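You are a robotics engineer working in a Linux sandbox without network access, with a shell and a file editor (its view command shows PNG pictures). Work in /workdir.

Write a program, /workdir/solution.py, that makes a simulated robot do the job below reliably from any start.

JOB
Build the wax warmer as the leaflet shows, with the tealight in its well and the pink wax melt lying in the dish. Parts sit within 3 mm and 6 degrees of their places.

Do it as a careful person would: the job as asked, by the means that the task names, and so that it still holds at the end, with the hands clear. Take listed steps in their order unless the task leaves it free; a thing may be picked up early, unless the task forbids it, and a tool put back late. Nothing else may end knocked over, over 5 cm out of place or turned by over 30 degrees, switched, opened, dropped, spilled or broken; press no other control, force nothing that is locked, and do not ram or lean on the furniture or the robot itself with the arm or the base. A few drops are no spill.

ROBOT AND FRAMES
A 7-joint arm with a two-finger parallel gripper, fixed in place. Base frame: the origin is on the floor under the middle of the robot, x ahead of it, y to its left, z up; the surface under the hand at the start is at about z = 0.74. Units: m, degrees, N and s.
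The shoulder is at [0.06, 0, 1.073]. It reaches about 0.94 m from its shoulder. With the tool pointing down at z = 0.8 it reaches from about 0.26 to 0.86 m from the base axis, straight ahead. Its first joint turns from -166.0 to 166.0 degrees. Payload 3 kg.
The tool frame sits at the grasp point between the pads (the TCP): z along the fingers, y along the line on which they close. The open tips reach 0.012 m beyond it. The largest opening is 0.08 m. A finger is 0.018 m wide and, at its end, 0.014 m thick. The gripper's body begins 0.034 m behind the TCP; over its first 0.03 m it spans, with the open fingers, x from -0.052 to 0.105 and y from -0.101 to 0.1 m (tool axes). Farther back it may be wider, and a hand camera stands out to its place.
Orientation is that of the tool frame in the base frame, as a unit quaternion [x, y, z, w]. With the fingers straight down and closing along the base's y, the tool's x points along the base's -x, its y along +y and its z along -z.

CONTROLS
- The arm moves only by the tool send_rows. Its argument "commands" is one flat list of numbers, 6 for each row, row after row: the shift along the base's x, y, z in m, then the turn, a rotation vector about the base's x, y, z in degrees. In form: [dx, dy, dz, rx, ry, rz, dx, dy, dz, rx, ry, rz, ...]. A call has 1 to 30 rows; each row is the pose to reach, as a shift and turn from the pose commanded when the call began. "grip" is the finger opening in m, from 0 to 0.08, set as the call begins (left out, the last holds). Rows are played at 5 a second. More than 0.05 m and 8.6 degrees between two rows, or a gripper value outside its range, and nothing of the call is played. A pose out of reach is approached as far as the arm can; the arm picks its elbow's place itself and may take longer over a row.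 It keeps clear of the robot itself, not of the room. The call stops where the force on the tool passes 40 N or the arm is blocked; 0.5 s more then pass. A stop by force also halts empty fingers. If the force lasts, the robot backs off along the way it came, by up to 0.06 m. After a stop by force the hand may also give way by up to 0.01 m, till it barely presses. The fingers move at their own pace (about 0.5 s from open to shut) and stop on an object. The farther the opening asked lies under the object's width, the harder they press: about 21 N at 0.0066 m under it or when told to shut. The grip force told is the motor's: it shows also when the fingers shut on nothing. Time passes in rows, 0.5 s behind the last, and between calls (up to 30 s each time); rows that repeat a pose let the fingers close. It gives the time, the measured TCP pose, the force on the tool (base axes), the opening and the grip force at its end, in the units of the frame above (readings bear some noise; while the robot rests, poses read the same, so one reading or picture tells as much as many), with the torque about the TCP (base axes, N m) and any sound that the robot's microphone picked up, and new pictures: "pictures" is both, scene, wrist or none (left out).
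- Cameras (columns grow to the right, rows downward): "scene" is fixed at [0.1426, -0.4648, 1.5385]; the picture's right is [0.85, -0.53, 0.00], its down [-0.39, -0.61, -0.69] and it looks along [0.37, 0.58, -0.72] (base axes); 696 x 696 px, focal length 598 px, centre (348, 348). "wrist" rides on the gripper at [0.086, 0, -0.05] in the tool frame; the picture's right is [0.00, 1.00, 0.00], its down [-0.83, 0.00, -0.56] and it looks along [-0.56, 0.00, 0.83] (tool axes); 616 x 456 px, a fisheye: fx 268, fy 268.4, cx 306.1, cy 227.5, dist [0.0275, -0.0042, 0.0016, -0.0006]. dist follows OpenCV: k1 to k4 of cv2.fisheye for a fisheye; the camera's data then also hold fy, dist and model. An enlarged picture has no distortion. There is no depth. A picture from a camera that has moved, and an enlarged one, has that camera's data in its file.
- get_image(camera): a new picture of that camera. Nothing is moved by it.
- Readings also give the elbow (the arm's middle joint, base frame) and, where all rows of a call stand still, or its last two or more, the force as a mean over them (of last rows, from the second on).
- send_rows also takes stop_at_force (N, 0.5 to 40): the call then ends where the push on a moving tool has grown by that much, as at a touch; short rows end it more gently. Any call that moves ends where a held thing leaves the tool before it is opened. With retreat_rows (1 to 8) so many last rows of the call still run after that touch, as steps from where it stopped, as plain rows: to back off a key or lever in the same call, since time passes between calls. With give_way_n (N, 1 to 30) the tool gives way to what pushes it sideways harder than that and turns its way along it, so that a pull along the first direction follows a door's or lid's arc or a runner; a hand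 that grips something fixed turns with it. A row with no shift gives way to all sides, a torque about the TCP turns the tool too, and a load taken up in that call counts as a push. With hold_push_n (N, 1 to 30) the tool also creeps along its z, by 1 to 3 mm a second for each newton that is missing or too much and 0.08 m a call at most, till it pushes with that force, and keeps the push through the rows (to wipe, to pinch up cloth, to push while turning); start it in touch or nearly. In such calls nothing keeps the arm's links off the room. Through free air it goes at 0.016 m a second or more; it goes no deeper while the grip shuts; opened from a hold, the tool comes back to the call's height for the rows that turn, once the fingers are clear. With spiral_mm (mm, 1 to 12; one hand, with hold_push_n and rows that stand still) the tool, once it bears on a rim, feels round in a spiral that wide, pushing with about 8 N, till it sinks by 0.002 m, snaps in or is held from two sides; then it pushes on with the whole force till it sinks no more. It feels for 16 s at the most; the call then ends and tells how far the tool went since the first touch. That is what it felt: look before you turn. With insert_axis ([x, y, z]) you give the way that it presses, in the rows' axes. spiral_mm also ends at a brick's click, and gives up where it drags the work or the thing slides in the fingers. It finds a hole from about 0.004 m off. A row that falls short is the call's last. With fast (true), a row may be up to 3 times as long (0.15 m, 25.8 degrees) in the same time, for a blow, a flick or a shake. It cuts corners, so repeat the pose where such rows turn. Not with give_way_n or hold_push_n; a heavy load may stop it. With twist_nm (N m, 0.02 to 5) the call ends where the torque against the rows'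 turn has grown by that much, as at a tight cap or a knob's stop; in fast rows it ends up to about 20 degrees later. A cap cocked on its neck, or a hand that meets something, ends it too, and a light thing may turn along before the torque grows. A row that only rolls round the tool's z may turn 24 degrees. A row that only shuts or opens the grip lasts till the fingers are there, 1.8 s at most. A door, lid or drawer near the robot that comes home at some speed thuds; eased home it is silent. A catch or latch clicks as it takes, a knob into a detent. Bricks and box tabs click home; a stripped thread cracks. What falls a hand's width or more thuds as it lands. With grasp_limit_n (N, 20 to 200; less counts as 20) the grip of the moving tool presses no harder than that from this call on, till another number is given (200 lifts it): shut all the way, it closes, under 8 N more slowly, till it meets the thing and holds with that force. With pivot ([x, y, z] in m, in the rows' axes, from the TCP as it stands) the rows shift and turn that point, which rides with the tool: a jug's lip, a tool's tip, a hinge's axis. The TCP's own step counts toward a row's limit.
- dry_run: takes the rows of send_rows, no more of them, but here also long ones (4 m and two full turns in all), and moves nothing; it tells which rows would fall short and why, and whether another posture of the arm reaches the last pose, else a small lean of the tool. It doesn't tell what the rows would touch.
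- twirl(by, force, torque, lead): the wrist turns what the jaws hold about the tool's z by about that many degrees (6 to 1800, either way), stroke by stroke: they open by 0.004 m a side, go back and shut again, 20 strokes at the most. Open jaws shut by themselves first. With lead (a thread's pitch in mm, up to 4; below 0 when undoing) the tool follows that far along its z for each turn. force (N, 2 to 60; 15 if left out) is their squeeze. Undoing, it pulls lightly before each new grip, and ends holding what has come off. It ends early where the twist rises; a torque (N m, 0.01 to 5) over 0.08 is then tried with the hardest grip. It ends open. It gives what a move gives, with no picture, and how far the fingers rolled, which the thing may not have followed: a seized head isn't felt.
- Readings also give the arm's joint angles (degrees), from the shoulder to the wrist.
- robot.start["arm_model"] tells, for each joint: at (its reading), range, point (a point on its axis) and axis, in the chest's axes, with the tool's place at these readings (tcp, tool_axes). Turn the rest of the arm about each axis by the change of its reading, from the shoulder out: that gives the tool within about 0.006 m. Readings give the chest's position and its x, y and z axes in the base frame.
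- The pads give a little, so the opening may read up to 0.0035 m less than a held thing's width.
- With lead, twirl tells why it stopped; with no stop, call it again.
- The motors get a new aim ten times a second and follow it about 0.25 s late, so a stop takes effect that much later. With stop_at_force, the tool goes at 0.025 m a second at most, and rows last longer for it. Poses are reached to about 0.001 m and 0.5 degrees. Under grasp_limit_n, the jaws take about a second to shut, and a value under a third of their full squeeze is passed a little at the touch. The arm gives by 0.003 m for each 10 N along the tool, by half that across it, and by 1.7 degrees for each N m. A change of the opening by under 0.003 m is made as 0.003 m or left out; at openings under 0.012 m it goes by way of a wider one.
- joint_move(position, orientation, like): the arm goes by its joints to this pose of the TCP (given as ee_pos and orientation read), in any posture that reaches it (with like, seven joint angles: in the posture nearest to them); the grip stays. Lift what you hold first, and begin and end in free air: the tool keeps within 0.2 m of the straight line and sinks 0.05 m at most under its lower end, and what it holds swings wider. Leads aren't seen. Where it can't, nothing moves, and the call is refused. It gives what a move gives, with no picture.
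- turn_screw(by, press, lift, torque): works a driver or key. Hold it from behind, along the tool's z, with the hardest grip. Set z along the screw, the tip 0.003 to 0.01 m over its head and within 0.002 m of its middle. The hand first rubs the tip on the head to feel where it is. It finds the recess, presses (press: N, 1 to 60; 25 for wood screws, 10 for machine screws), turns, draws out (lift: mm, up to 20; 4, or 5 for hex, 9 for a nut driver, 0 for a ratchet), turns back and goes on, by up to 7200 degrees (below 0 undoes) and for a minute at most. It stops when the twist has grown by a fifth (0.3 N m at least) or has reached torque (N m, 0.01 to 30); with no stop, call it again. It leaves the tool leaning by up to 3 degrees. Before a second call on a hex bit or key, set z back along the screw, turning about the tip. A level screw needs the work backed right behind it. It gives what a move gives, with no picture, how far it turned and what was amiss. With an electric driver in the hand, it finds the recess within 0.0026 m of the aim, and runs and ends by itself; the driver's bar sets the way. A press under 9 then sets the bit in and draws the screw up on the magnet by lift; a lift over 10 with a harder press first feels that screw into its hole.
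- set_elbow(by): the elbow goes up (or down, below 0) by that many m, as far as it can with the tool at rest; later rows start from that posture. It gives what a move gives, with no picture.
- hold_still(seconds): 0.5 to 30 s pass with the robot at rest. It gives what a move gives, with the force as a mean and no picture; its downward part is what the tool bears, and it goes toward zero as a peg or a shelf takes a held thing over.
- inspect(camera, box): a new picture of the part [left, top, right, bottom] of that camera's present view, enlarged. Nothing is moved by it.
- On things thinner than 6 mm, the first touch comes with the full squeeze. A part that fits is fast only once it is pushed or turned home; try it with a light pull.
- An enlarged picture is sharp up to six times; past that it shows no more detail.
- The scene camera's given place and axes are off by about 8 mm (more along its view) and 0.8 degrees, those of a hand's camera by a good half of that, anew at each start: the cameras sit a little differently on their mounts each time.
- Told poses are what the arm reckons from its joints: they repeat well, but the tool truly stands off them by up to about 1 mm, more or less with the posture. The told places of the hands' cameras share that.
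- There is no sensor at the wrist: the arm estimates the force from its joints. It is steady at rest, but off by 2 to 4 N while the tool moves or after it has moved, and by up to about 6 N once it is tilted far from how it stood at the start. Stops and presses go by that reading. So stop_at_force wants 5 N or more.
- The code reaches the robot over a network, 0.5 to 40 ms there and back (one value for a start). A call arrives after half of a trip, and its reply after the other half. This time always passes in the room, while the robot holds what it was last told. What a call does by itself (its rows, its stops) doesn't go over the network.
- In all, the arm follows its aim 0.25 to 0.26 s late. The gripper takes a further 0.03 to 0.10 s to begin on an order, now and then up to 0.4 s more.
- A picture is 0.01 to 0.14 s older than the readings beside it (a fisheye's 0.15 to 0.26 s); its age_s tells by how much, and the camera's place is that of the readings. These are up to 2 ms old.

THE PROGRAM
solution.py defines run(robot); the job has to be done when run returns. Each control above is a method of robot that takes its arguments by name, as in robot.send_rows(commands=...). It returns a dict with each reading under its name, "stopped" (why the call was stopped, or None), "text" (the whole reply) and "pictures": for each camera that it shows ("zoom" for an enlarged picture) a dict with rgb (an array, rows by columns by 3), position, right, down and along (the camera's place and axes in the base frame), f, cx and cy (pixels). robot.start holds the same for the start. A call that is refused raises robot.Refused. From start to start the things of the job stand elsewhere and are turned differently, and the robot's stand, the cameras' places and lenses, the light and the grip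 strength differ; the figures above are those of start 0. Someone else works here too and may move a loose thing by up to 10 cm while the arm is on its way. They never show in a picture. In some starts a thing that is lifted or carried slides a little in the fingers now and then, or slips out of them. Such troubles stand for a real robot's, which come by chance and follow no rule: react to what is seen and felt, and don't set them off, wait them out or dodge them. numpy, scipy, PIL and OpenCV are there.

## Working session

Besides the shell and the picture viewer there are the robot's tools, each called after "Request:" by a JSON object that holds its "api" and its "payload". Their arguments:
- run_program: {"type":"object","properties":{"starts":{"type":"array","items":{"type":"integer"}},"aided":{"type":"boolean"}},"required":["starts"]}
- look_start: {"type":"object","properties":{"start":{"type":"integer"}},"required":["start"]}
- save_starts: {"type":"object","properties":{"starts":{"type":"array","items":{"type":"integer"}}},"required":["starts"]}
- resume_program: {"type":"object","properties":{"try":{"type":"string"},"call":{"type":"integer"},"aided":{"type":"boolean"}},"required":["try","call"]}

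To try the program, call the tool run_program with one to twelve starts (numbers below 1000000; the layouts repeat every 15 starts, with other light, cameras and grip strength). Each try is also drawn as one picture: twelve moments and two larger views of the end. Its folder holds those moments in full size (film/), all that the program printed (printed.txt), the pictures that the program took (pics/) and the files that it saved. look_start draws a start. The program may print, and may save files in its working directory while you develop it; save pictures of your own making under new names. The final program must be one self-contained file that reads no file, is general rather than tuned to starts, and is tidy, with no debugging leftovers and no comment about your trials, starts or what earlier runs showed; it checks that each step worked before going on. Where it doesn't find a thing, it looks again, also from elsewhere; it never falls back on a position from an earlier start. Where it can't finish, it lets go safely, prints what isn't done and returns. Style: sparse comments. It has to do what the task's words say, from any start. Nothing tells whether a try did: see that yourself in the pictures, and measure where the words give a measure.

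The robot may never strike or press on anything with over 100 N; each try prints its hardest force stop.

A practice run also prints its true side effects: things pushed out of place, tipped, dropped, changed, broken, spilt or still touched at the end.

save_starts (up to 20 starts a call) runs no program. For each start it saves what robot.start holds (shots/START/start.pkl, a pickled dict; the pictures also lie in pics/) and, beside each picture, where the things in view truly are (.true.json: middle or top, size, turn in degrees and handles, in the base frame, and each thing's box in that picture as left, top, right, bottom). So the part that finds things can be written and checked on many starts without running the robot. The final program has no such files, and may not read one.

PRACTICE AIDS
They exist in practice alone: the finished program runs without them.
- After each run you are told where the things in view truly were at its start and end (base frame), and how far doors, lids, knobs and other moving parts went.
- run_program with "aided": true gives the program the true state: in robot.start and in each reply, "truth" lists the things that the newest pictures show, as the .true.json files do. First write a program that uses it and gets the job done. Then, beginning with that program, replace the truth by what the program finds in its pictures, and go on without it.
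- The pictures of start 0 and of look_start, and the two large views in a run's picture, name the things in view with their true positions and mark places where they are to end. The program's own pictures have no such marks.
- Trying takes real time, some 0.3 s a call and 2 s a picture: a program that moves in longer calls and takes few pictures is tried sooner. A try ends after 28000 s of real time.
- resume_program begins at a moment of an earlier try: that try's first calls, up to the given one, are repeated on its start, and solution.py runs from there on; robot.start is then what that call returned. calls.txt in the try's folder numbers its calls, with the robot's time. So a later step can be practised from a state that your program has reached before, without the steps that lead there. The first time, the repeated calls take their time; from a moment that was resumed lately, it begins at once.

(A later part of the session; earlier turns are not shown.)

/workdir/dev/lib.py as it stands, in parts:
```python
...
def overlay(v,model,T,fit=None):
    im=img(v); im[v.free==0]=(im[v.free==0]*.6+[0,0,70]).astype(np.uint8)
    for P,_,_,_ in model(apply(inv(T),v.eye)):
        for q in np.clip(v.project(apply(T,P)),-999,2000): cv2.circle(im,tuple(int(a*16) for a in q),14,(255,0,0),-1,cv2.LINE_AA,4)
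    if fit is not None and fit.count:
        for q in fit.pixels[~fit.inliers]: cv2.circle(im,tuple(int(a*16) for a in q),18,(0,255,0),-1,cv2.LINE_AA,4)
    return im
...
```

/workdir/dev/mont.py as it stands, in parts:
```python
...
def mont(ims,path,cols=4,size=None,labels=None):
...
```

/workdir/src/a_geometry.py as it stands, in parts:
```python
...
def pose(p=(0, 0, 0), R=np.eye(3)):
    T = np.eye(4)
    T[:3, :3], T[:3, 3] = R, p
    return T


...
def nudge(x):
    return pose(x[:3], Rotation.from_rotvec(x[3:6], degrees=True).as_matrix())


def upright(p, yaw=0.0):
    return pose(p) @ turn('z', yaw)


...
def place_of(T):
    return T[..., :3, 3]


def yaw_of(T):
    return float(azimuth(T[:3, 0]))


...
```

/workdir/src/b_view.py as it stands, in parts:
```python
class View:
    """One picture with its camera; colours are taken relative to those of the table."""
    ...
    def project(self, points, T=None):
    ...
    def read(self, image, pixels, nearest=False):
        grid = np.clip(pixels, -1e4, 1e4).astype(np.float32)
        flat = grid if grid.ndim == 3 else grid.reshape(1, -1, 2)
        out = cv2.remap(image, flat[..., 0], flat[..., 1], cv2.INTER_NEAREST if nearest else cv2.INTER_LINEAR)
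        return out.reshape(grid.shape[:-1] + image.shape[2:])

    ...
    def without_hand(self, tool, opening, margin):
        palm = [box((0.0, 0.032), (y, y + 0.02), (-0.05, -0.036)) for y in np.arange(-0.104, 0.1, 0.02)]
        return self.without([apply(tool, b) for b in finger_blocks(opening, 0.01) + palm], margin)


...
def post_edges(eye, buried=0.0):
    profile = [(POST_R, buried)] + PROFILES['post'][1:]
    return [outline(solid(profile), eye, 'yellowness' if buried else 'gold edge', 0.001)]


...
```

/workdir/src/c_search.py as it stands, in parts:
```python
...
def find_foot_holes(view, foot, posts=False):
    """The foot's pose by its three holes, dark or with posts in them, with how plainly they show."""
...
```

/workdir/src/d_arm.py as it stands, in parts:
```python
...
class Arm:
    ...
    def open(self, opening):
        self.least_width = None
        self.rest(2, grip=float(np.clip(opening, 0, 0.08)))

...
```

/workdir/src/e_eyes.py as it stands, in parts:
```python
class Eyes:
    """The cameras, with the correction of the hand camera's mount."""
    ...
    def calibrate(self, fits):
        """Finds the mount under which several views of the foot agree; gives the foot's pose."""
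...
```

View /workdir/start0/pics/000_scene.png

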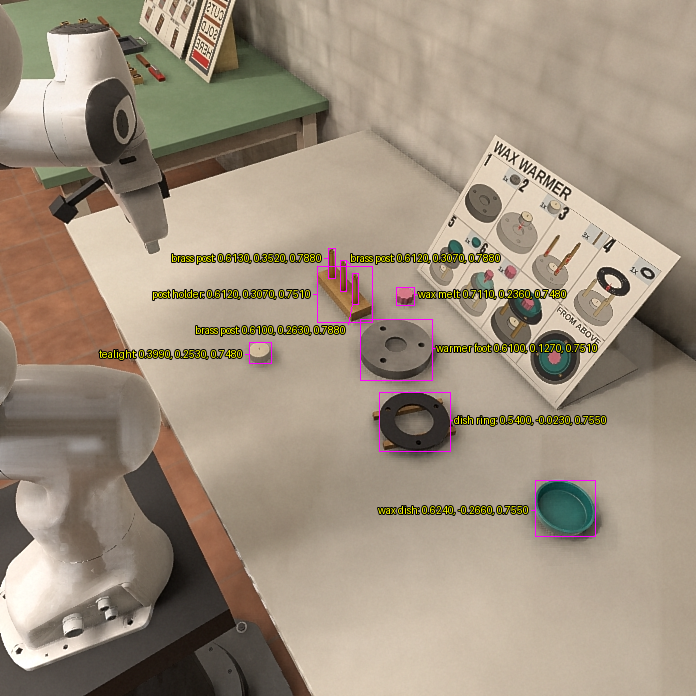

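View /workdir/runs/004_start7/film.png

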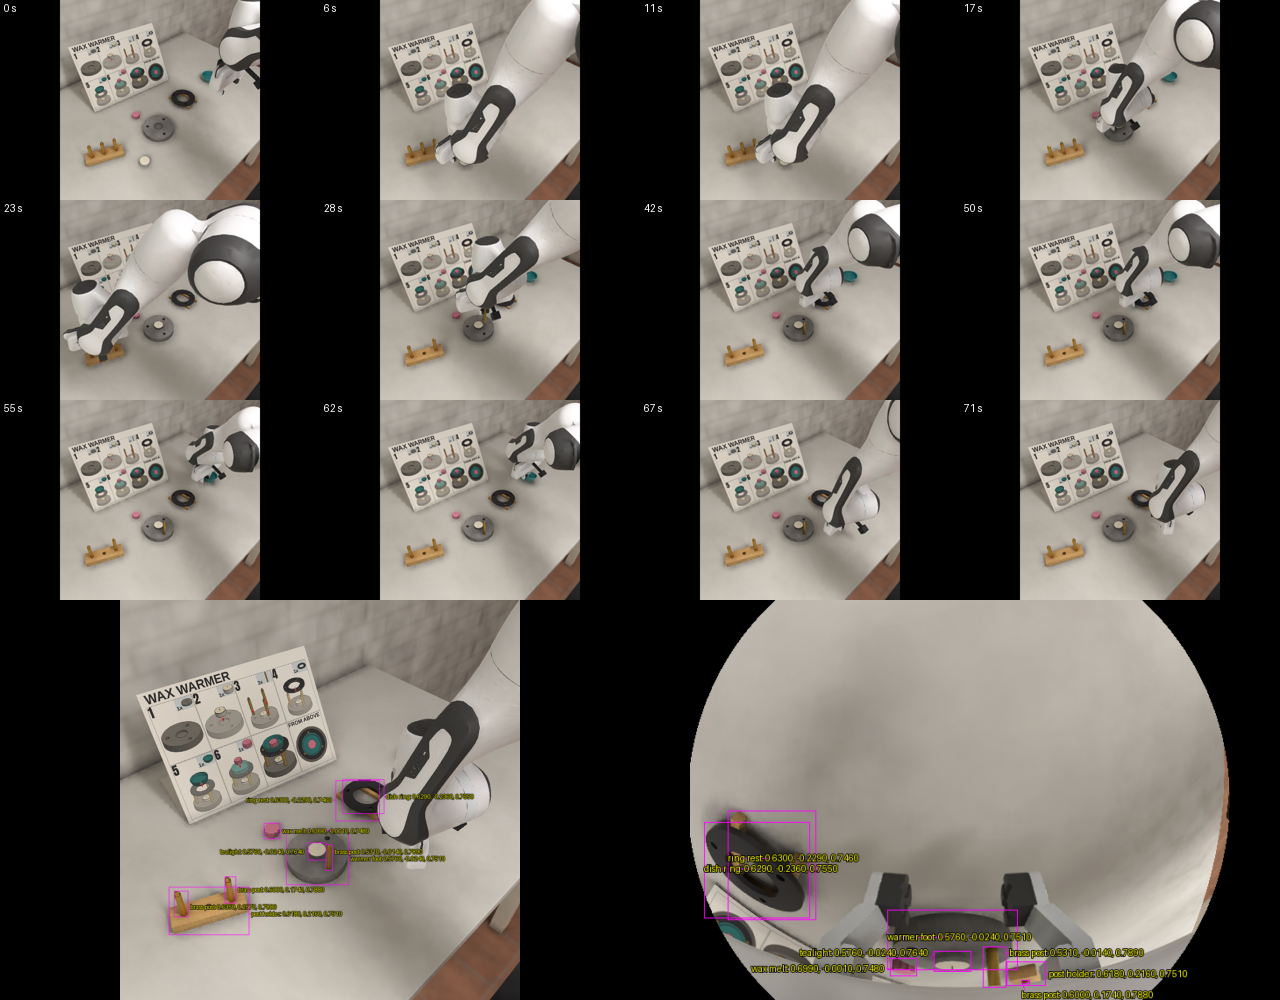

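```bash
cd /workdir; cat solution.py; cat dev/mont.py; python3 - <<'E'
import pickle
for r in ('003','004'):
    L=pickle.load(open(f'runs/{r}_start7/log.pkl','rb'))
    print(r,[ (i,l['name'], 'dist' in l['pic']) for i,l in enumerate(L)])
print(L[0]['truth'])
E
```

```text
import numpy as np, pickle
from PIL import Image
from scipy.spatial.transform import Rotation as Rot
np.set_printoptions(suppress=True,linewidth=200)
def down(yaw,tilt=0.):
    return Rot.from_euler('ZY',[yaw,-tilt],degrees=True).as_matrix()@np.diag([-1.,1,-1])
class A:
    def __init__(s,robot):
        s.r=robot; s.take(robot.start); s.log=[]; s.cp=s.p.copy(); s.cR=s.R.copy()
    def take(s,r):
        s.last=r; s.p=np.array(r['ee_pos']); s.R=Rot.from_quat(r['orientation']).as_matrix(); return r
    def go(s,p,R=None,step=.04,hold=0,**k):
        R=s.cR if R is None else R; p=np.array(p,float)
        d=p-s.cp; w=Rot.from_matrix(R@s.cR.T).as_rotvec(degrees=True)
        n=int(max(1,np.ceil(np.linalg.norm(d)/step),np.ceil(np.linalg.norm(w)/8)))
        rows=[np.r_[d,w]*(i+1)/n for i in range(n)]; rows+=rows[-1:]*hold
        r=s.take(s.r.send_rows(commands=[float(x) for x in np.ravel(rows)],**k))
        print('go',np.round(p,4),k or '','err',np.round((s.p-p)*1e3,1),np.round(Rot.from_matrix(s.R@R.T).as_rotvec(degrees=True),1),r['stopped'] or '',r['time'],r['wrist_force'],r['grip_width'],r['finger_force'])
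        ex=[l for l in r['text'].split('\n') if l.split(':')[0] not in('time','ee_pos','orientation','wrist_force','ft_torque','grip_width','finger_force','joint angles','elbow','chest position','chest axes',"joints allow a turn about the tool's z of")]
        if ex: print('   TEXT',ex)
        if r['stopped']: s.cp,s.cR=s.p.copy(),s.R.copy()
        else: s.cp,s.cR=p,R
        return r
    def rel(s,d,**k): return s.go(s.cp+np.array(d),**k)
    def pic(s,name,cam='wrist',box=None):
        r=s.r.get_image(camera=cam) if box is None else s.r.inspect(camera=cam,box=[int(b) for b in box])
        p=list(r['pictures'].values())[0]
        s.log.append(dict(name=name,pic=p,p=s.p,R=s.R,q=s.last['joint angles'],truth=r.get('truth')))
        return p
    def sc(s,name,P,h=58):
        c=s.r.start['pictures']['scene']; d=np.array(P)-c['position']; q=np.array([d@c['right'],d@c['down']])/(d@c['along'])*c['f']+348
        return s.pic(name,'scene',[max(0,q[0]-h),max(0,q[1]-h),min(696,q[0]+h),min(696,q[1]+h)])
    def truth(s,name):
        t=s.log[-1]['truth']; t=t['things'] if isinstance(t,dict) else t
        print('   TRUTH',[(x['name'],x['centre'],x['yaw'],x['tilt'],x['foot_top_z']) for x in t if name in x['name']])
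    def save(s): pickle.dump(s.log,open('log.pkl','wb'))
def run(robot):
    a=A(robot)
    try: main(a)
    finally: a.save()
def main(a):
    F=np.array([.5769,-.0229,.762])
    a.go([.4947,.1229,.82],down(0))
    for i in range(2): a.rel([0,0,0])
    a.rel([0,0,0],hold=5)
    for i in range(4): a.rel([.0003,0,0])
    for i in range(3): a.rel([0,-.0003,0])
    a.go([.4947,.1229,.761])
    a.pic('tea_pre')
    a.rel([0,0,0],grip=0.,hold=2)
    a.rel([0,0,.05]); a.pic('tea_held'); a.pic('tea_heldz','wrist',[206,170,406,370]); a.truth('tea')
    a.go([F[0],F[1],.79]); a.pic('tea_over','wrist',[206,170,406,370])
    a.go([F[0],F[1],.765],stop_at_force=6); a.pic('tea_in','wrist',[206,170,406,370]); a.truth('tea')
    a.rel([0,0,0]); a.rel([0,0,0],grip=.06); a.rel([0,0,.1]); a.pic('tea_done','wrist',[206,100,406,300]); a.truth('tea')
    a.go([.6189,.2163,.87],down(-23),grip=.04)
    a.go([.6189,.2163,.808]); a.pic('post_pre')
    a.rel([0,0,0],grip=0.,hold=2); a.pic('post_grip','wrist',[206,170,406,370])
    a.rel([0,0,.03],step=.01); a.rel([0,0,.06]); a.pic('post_held','wrist',[206,170,406,370]); a.truth('post')
    H=F+.046*np.array([np.cos(np.radians(167.8)),np.sin(np.radians(167.8)),0])
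    a.go([H[0],H[1],.9]); a.sc('post_side',[H[0],H[1],.85])
    a.go([H[0],H[1],.827]); a.pic('post_over','wrist',[256,190,356,290]); 
    a.go([H[0],H[1],.80],stop_at_force=8); a.pic('post_in','wrist',[256,190,356,290]); a.truth('post')
    if a.p[2]>.815:
        a.rel([0,0,0],hold=2,hold_push_n=8,spiral_mm=3);  a.pic('post_sp','wrist',[256,190,356,290]); a.truth('post')
        a.cp=a.p.copy()
    a.rel([0,0,0],grip=.04); a.rel([0,0,.08]); a.pic('post_done'); a.truth('post')
    C=np.array([.631,-.236,.755])
    G=C+[0,.044,0]
    a.go([G[0],G[1],.89],down(0),grip=.046); a.go([G[0],G[1],.757]); a.pic('ring_pre')
    a.rel([0,0,0],grip=0.,hold=2); a.pic('ring_grip')
    a.rel([0,0,.08],step=.02); a.pic('ring_held'); a.truth('ring'); a.sc('ring_side',C+[0,0,.08],80)
    a.rel([0,0,0],hold=10); a.pic('ring_held2'); a.truth('ring')
    a.go([G[0],G[1],.755],stop_at_force=6); a.rel([0,0,0],grip=.046); a.rel([0,0,.1]); a.pic('ring_done'); a.truth('ring')
    C=np.array([.646,-.460,.769]); G=C+[0,.039,0]
    a.go([G[0],G[1],.86],grip=.03); a.go([G[0],G[1],.768]); a.pic('dish_pre')
    a.rel([0,0,0],grip=0.,hold=2); a.pic('dish_grip'); a.truth('dish')
    a.rel([0,0,.08],step=.02); a.pic('dish_held'); a.truth('dish'); a.sc('dish_side',C+[0,0,.07],80)
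    a.go([G[0],G[1],.765],stop_at_force=6); a.rel([0,0,0],grip=.03); a.rel([0,0,.1]); a.pic('dish_done'); a.truth('dish')
    a.go([.45,-.15,.86],grip=0.); a.go([.45,-.15,.77]); a.go([.45,-.15,.74],stop_at_force=6); a.rel([0,0,.01])
    a.go([.45,-.15,.8],down(47),grip=.04); a.sc('hand',[.45,-.15,.84],110)
import numpy as np
from PIL import Image, ImageDraw
def mont(ims,path,cols=4,size=None,labels=None):
    ims=[Image.fromarray(i) if isinstance(i,np.ndarray) else i for i in ims]
    if size: ims=[i.resize((size,int(size*i.height/i.width))) for i in ims]
    w=max(i.width for i in ims);h=max(i.height for i in ims)
    W=Image.new('RGB',(w*cols,h*((len(ims)+cols-1)//cols)))
    for k,i in enumerate(ims):
        W.paste(i,(w*(k%cols),h*(k//cols)))
        if labels: ImageDraw.Draw(W).text((w*(k%cols)+3,h*(k//cols)+3),str(labels[k]),fill=(255,255,0))
    W.save(path)
003 [(0, 'foot0_full', True), (1, 'foot0', False), (2, 'foot1_full', True), (3, 'foot1', False), (4, 'foot2_full', True), (5, 'foot2', False), (6, 'foot3_full', True), (7, 'foot3', False), (8, 'foot4_full', True), (9, 'foot4', False), (10, 'foot5_full', True), (11, 'foot5', False), (12, 'foot6_full', True), (13, 'foot6', False), (14, 'foot7_full', True), (15, 'foot7', False), (16, 'dish_ring0_full', True), (17, 'dish_ring0', False), (18, 'dish_ring1_full', True), (19, 'dish_ring1', False), (20, 'dish_ring2_full', True), (21, 'dish_ring2', False), (22, 'wax_dish0_full', True), (23, 'wax_dish0', False), (24, 'wax_dish1_full', True), (25, 'wax_dish1', False), (26, 'wax_dish2_full', True), (27, 'wax_dish2', False), (28, 'wax_melt0_full', True), (29, 'wax_melt0', False), (30, 'wax_melt1_full', True), (31, 'wax_melt1', False), (32, 'wax_melt2_full', True), (33, 'wax_melt2', False), (34, 'tealight0_full', True), (35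, 'tealight0', False), (36, 'tealight1_full', True), (37, 'tealight1', False), (38, 'tealight2_full', True), (39, 'tealight2', False), (40, 'brass_post0_full', True), (41, 'brass_post0', False), (42, 'brass_post1_full', True), (43, 'brass_post1', False), (44, 'brass_post2_full', True), (45, 'brass_post2', False), (46, 'grip0.08', True), (47, 'gripz0.08', False), (48, 'grip0.03', True), (49, 'gripz0.03', False), (50, 'grip0.012', True), (51, 'gripz0.012', False), (52, 'grip0', True), (53, 'gripz0', False), (54, 'hand47', False), (55, 'hand-43', False)]
004 [(0, 'tea_pre', True), (1, 'tea_held', True), (2, 'tea_heldz', False), (3, 'tea_over', False), (4, 'tea_in', False), (5, 'tea_done', False), (6, 'post_pre', True), (7, 'post_grip', False), (8, 'post_held', False), (9, 'post_side', False), (10, 'post_over', False), (11, 'post_in', False), (12, 'post_sp', False), (13, 'post_done', True), (14, 'ring_pre', True), (15, 'ring_grip', True), (16, 'ring_held', True), (17, 'ring_side', False), (18, 'ring_held2', True), (19, 'ring_done', True), (20, 'dish_pre', True), (21, 'dish_grip', True), (22, 'dish_held', True), (23, 'dish_side', False), (24, 'dish_done', True), (25, 'hand', False)]
[{'name': 'warmer foot', 'centre': [0.576, -0.024, 0.751], 'size': [0.13, 0.13, 0.022], 'yaw': 78.0, 'tilt': 0, 'foot_top_z': [0.74, 0.762]}, {'name': 'brass post', 'centre': [0.635, 0.256, 0.788], 'size': [0.012, 0.012, 0.085], 'yaw': -113.0, 'tilt': 0, 'foot_top_z': [0.746, 0.831]}, {'name': 'brass post', 'centre': [0.618, 0.215, 0.788], 'size': [0.012, 0.012, 0.085], 'yaw': -113.0, 'tilt': 0, 'foot_top_z': [0.746, 0.831]}, {'name': 'brass post', 'centre': [0.6, 0.173, 0.788], 'size': [0.012, 0.012, 0.085], 'yaw': -113.0, 'tilt': 0, 'foot_top_z': [0.746, 0.831]}, {'name': 'tealight', 'centre': [0.494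, 0.122, 0.748], 'size': [0.038, 0.038, 0.016], 'yaw': 150.0, 'tilt': 0, 'foot_top_z': [0.74, 0.756]}, {'name': 'dish ring', 'centre': [0.63, -0.237, 0.755], 'size': [0.114, 0.114, 0.006], 'yaw': -63.0, 'tilt': 0, 'foot_top_z': [0.752, 0.758]}, {'name': 'wax dish', 'centre': [0.645, -0.461, 0.755], 'size': [0.084, 0.082, 0.029], 'yaw': -57.0, 'tilt': 0, 'foot_top_z': [0.74, 0.769]}, {'name': 'wax melt', 'centre': [0.699, -0.001, 0.748], 'size': [0.034, 0.034, 0.017], 'yaw': 44.0, 'tilt': 0, 'foot_top_z': [0.74, 0.757]}, {'name': 'post holder', 'centre': [0.618, 0.215, 0.751], 'size': [0.14, 0.045, 0.022], 'yaw': -113.0, 'tilt': 0, 'foot_top_z': [0.74, 0.762]}, {'name': 'ring rest', 'centre': [0.63, -0.237, 0.746], 'size': [0.07, 0.12, 0.012], 'yaw': -83.0, 'tilt': 0, 'foot_top_z': [0.74, 0.752]}]
```

```bash
cd /workdir; cat > dev/t_fit.py <<'E'
exec(open('/workdir/dev/lib.py').read())
L=pickle.load(open('runs/003_start7/log.pkl','rb'))
e=np.load('e7.npy'); print(e)
M=nudge(np.r_[e[:3],np.degrees(e[3:])])
tc=View(L[0]['pic']).table_colour
def V(l,M=M): return View(l['pic'],M,tc).without_hand(pose(l['p'],l['R']),0.08,0.002)
ims=[];fits=[]
FLAT=[.01,.01,1e-4,.05,.05,8]
for i in range(1,16,2):
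    v=V(L[i],np.eye(4)); t=time.time()
    s,g=find_foot_holes(v,upright([.58,-.02,TABLE]))
    f=Fit(v,foot_edges,g,[.01,.01,.005,.5,.5,8]); fits.append(f)
    print(i,round(s,2),place_of(f.T),round(yaw_of(f.T),1),round(f.quality,2),f.count,round(time.time()-t,2))
    ims.append(overlay(v,foot_edges,f.T,f))
class E: pass
ee=E()
t=time.time();print(Eyes.calibrate(ee,fits),time.time()-t); print(place_of(ee.mount),Rotation.from_matrix(ee.mount[:3,:3]).as_rotvec(degrees=True))
mont(ims,'a.png',4,480)
ims=[]
for ids,name,model,g in(((17,19,21),'ring',ring_edges,upright([.63,-.237,.752],27)),((23,25,27),'dish',dish_edges,upright([.645,-.461,.74])),((29,31,33),'melt',melt_edges,upright([.699,-.001,.74])),((35,37,39),'tealight',tealight_edges,upright([.494,.122,.74])),((41,43,45),'post',lambda e:post_edges(e,0.016),upright([.618,.215,.746]))):
    for i in ids:
        v=V(L[i],ee.mount); t=time.time()
        f=Fit(v,model,g,FLAT)
        print(name,i,place_of(f.T),round(yaw_of(f.T),1),round(f.quality,2),f.count,round(time.time()-t,2))
        ims.append(overlay(v,model,f.T,f))
mont(ims,'b.png',5,400)
E
python3 dev/t_fit.py
```

```text
[0.0009 0.0017 0.0037 0.0056 0.0012 0.0078]
1 0.9 [ 0.5741 -0.024   0.7428] 48.2 0.99 213 0.04
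3 0.9 [ 0.5752 -0.0199  0.7431] 48.2 1.0 215 0.04
5 0.9 [ 0.578  -0.026   0.7432] 48.2 0.93 199 0.04
7 0.9 [ 0.5791 -0.023   0.7423] 48.2 0.99 211 0.03
9 0.9 [ 0.5779 -0.0255  0.7429] 48.2 0.92 196 0.04
11 0.9 [ 0.5752 -0.0249  0.7428] 48.1 0.95 203 0.04
13 0.9 [ 0.5757 -0.024   0.7438] 47.7 0.93 222 0.04
15 0.85 [ 0.5735 -0.0247  0.7422] 48.1 1.0 201 0.04
(array([[ 0.6725, -0.7401,  0.    ,  0.5768],
       [ 0.7401,  0.6725,  0.    , -0.023 ],
       [ 0.    ,  0.    ,  1.    ,  0.74  ],
       [ 0.    ,  0.    ,  0.    ,  1.    ]]), 0.000755950784094111) 0.19365644454956055
[0.0013 0.0011 0.0038] [ 0.1856 -0.045   0.4265]
ring 17 [ 0.6323 -0.2356  0.7522] 26.7 0.88 213 0.03
ring 19 [ 0.6306 -0.2364  0.7518] 26.5 0.9 218 0.03
ring 21 [ 0.6319 -0.2353  0.7522] 26.8 0.9 214 0.03
dish 23 [ 0.6452 -0.4597  0.74  ] 0.9 0.97 142 0.02
dish 25 [ 0.6458 -0.4608  0.74  ] -6.4 0.95 140 0.02
dish 27 [ 0.6468 -0.4599  0.7401] 21.2 0.91 118 0.02
melt 29 [0.7012 0.0012 0.74  ] 8.8 0.49 67 0.02
melt 31 [ 0.6995 -0.0001  0.74  ] -1.2 0.51 71 0.02
melt 33 [ 0.6992 -0.0002  0.74  ] 1.3 0.48 66 0.02
tealight 35 [0.4956 0.1232 0.74  ] -2.8 1.0 72 0.02
tealight 37 [0.4947 0.1229 0.74  ] -1.2 1.0 72 0.02
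tealight 39 [0.4944 0.123  0.74  ] 1.3 1.0 72 0.02
post 41 [0.6182 0.2161 0.746 ] 0.4 0.84 142 0.01
post 43 [0.6176 0.2151 0.746 ] -10.2 0.62 105 0.01
post 45 [0.6186 0.2165 0.746 ] -1.7 0.4 63 0.01
```

View /workdir/a.png

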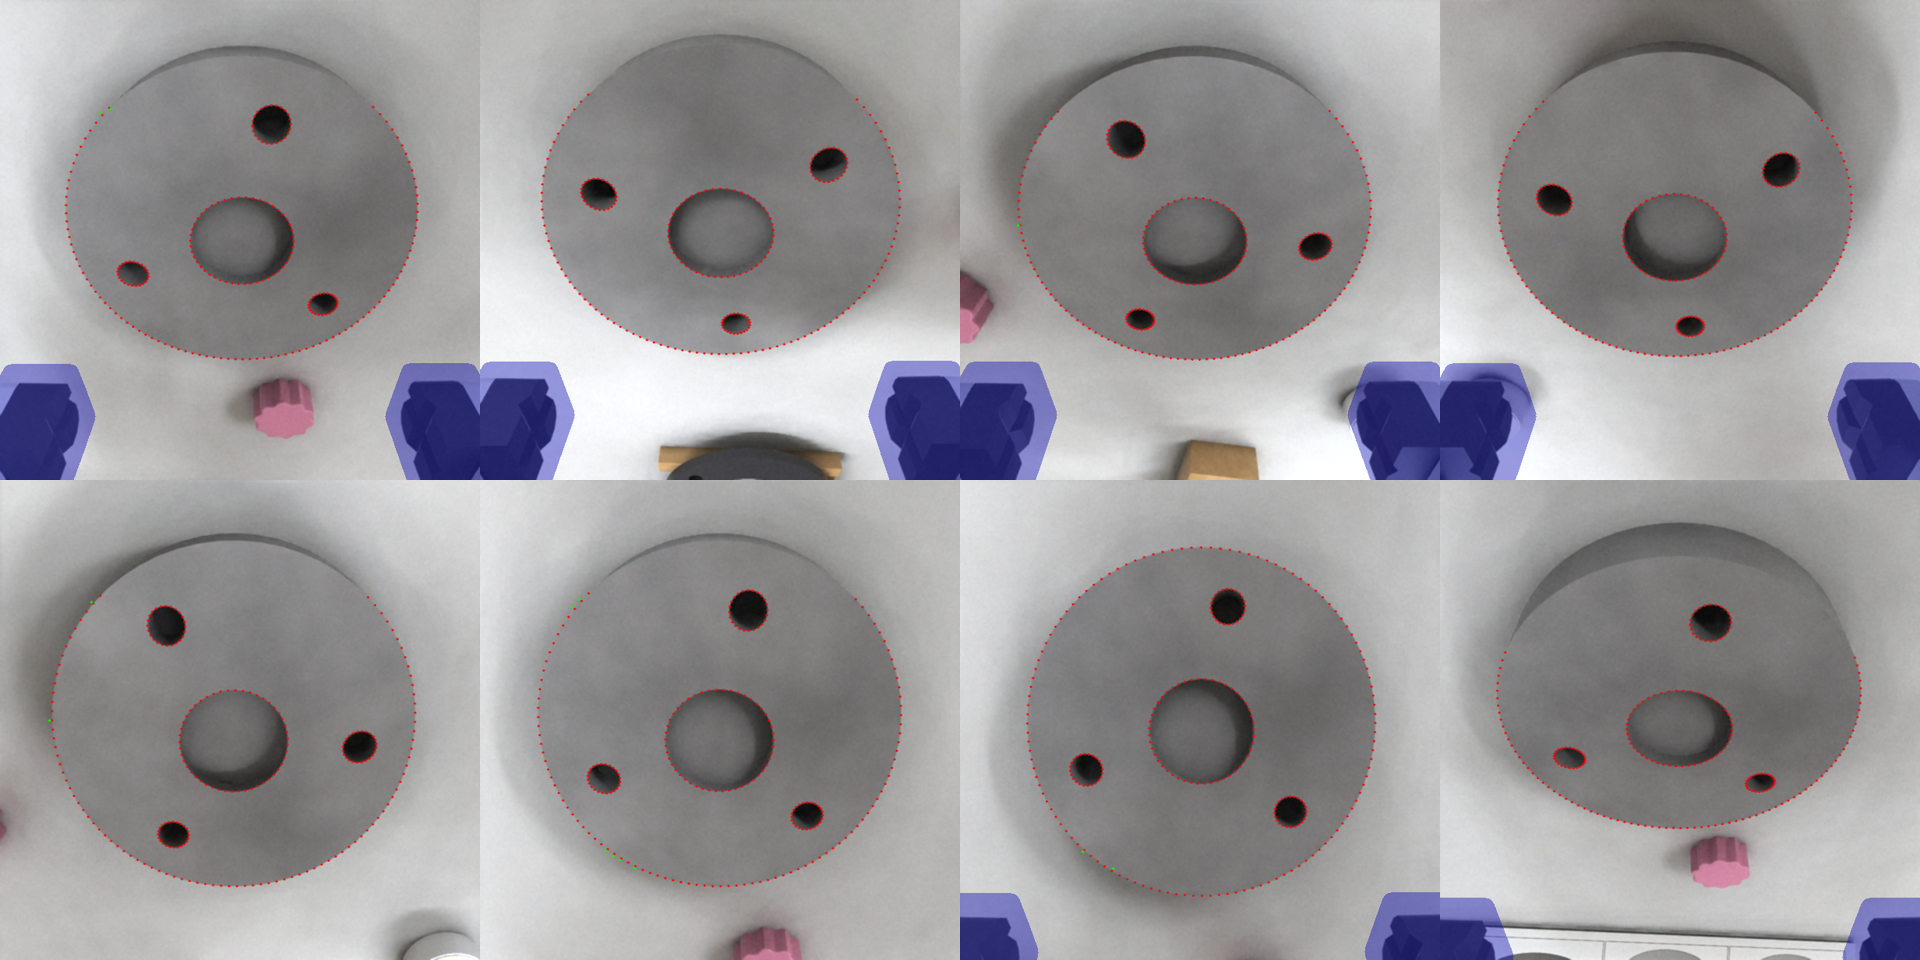

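View /workdir/b.png

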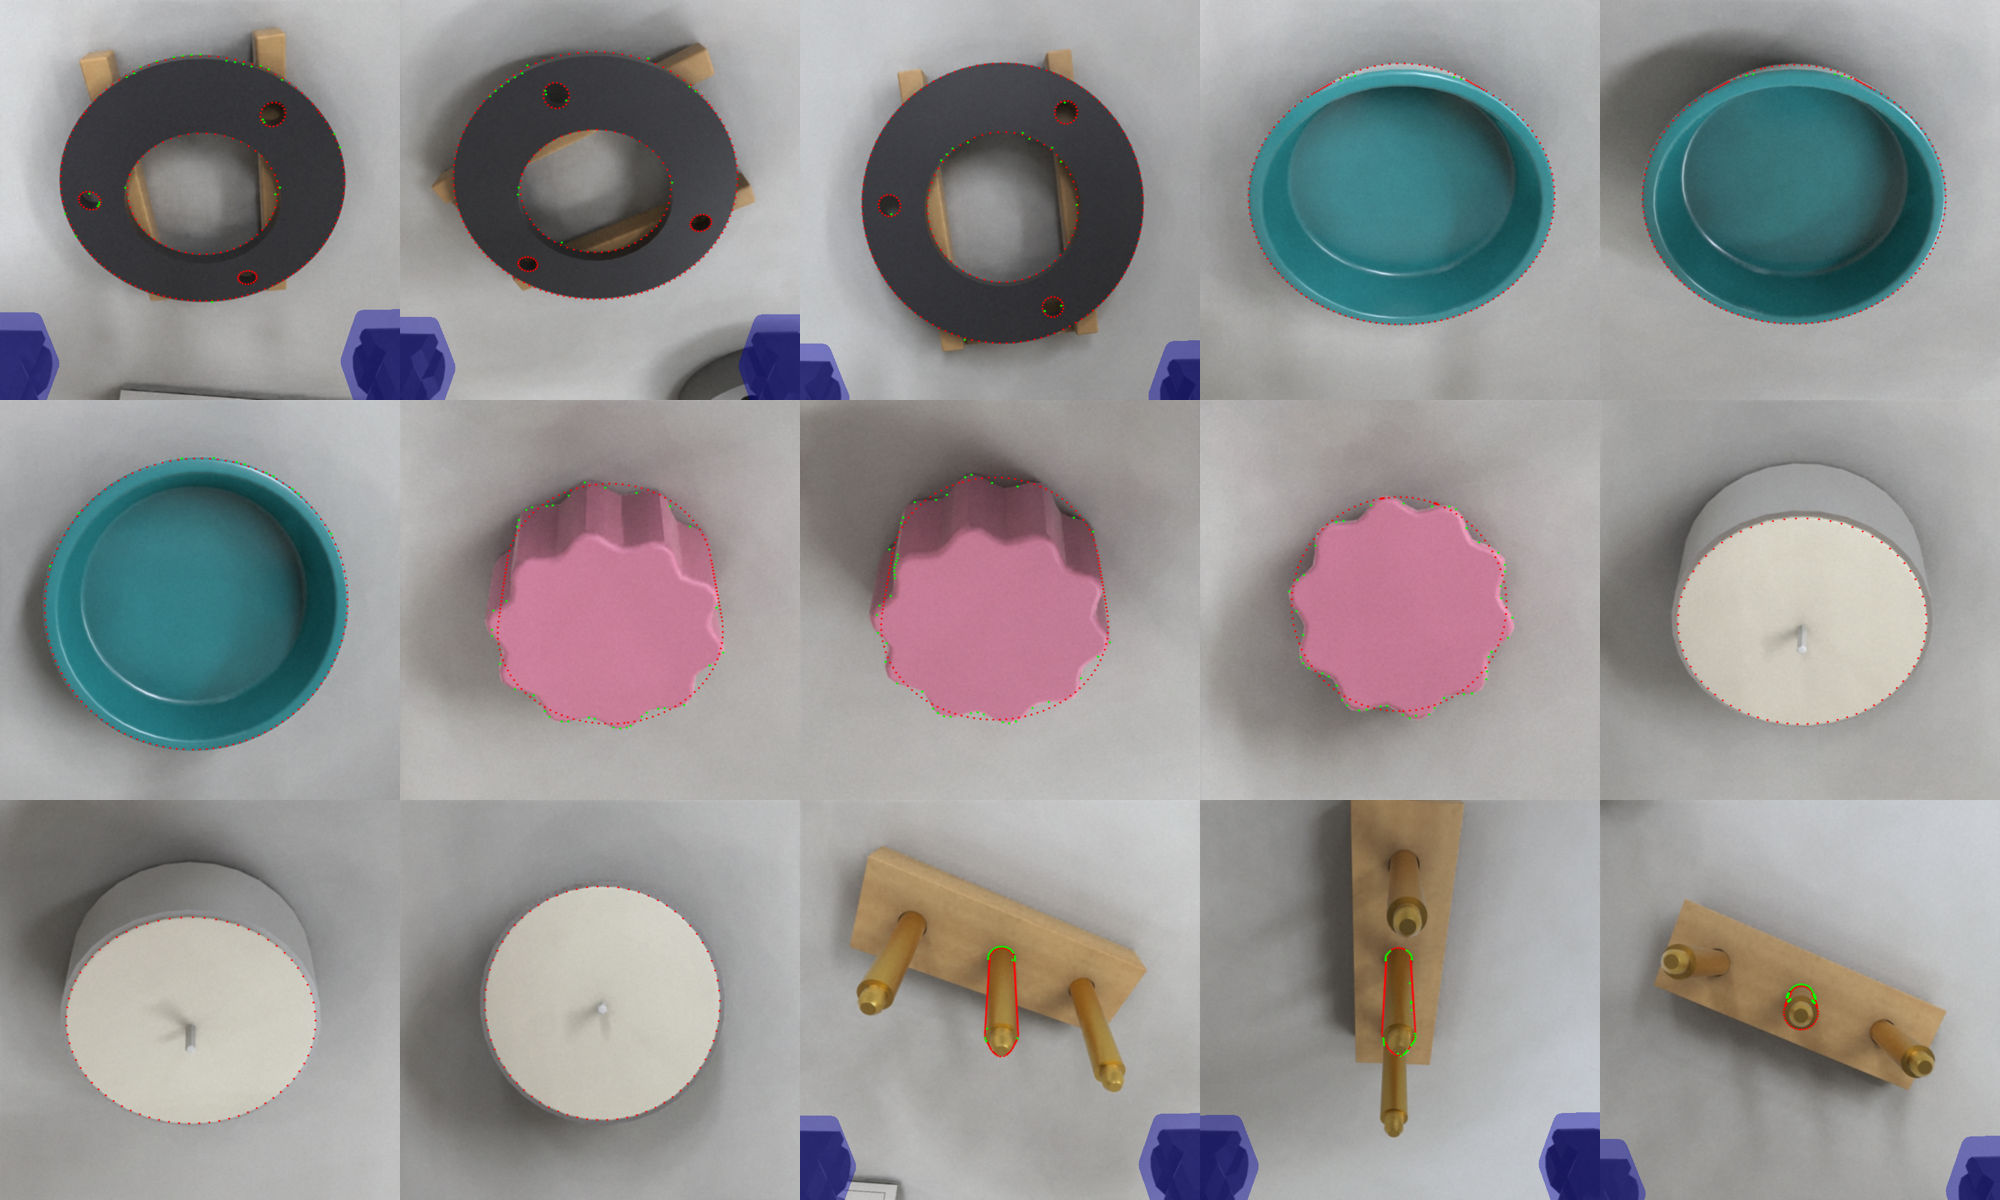

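```bash
cd /workdir; cat > dev/t3.py <<'E'
exec(open('/workdir/dev/lib.py').read())
L=pickle.load(open('runs/004_start7/log.pkl','rb'))
ids=[2,3,5,8,9,10,13,16,17,22,23,25]
mont([np.asarray(L[i]['pic']['rgb']) for i in ids],'a.png',4,500,[L[i]['name'] for i in ids])
E
python3 dev/t3.py
```

```text
(no output)
```

View /workdir/a.png

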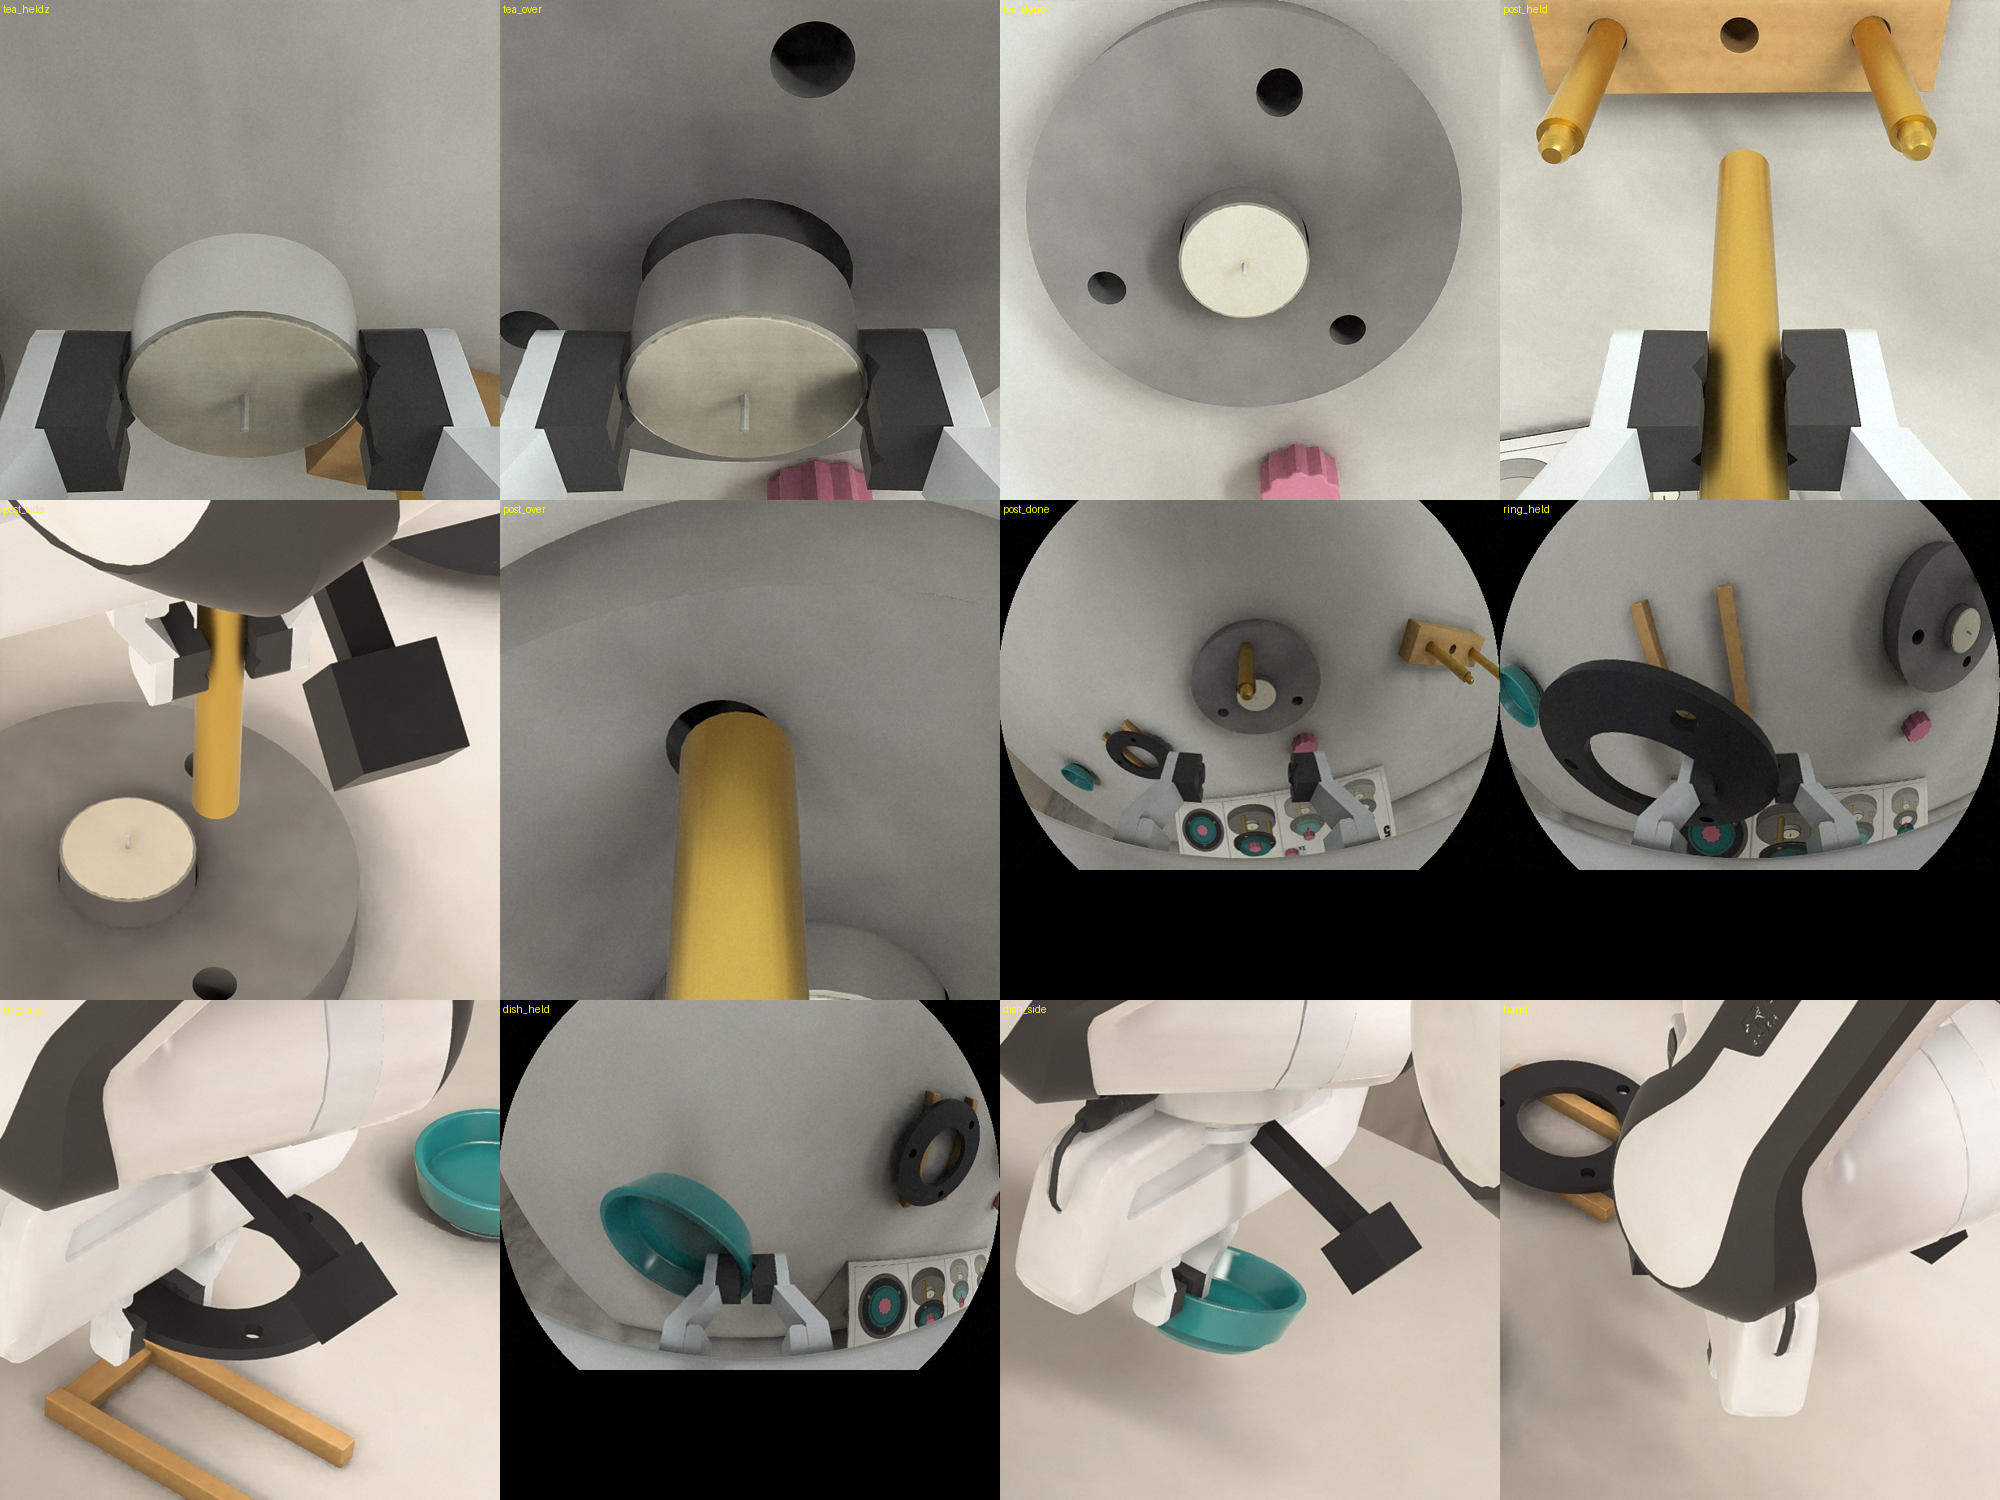

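```bash
cd /workdir; cat > dev/t4.py <<'E'
exec(open('/workdir/dev/lib.py').read())
L=pickle.load(open('runs/004_start7/log.pkl','rb'))
L3=pickle.load(open('runs/003_start7/log.pkl','rb'))
M=nudge(np.r_[.0011,.0014,.0038,.25,0,.43])
def crop(v,P,h,k):
    q=v.project(P); x0,y0=int(q[0]-h),int(q[1]-h)
    im=cv2.warpAffine(np.asarray(v.raw),np.array([[k,0,-x0*k+(k-1)/2],[0,k,-y0*k+(k-1)/2]],float),(int(2*h*k),)*2,flags=cv2.INTER_CUBIC)
    return im,lambda P:(v.project(P)-[x0,y0])*k+(k-1)/2
ims=[]
for l,P,h in((L[23],[.646,-.46,.825],150),(L[17],[.646,-.46,.755],130),(L[22],[.646,-.46,.825],130),(L[20],[.646,-.46,.755],130),(L[19],[.646,-.46,.755],40),(L[14],[.646,-.46,.755],40)):
    v=View(l['pic'],M if 'dist' in l['pic'] else np.eye(4)); v.raw=l['pic']['rgb']
    im,pr=crop(v,np.array(P),h,300/h); ims.append(im)
mont(ims,'a.png',3,600)
for i in (20,21,22,24): print([(t['centre'],t['size'],t['tilt'],t['foot_top_z']) for t in (L[i]['truth']['things'] if isinstance(L[i]['truth'],dict) else L[i]['truth']) if t['name']=='wax dish'],L[i]['p'])
E
python3 dev/t4.py
```

```text
[([0.645, -0.461, 0.755], [0.084, 0.082, 0.029], 0, [0.74, 0.769])] [ 0.6461 -0.4215  0.7685]
[([0.645, -0.459, 0.755], [0.084, 0.082, 0.029], 1, [0.74, 0.77])] [ 0.6463 -0.4218  0.7698]
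[([0.645, -0.456, 0.824], [0.084, 0.082, 0.029], 15, [0.795, 0.852])] [ 0.6463 -0.4211  0.8483]
[([0.645, -0.453, 0.755], [0.084, 0.082, 0.029], 0, [0.74, 0.769])] [ 0.6463 -0.4208  0.8821]
```

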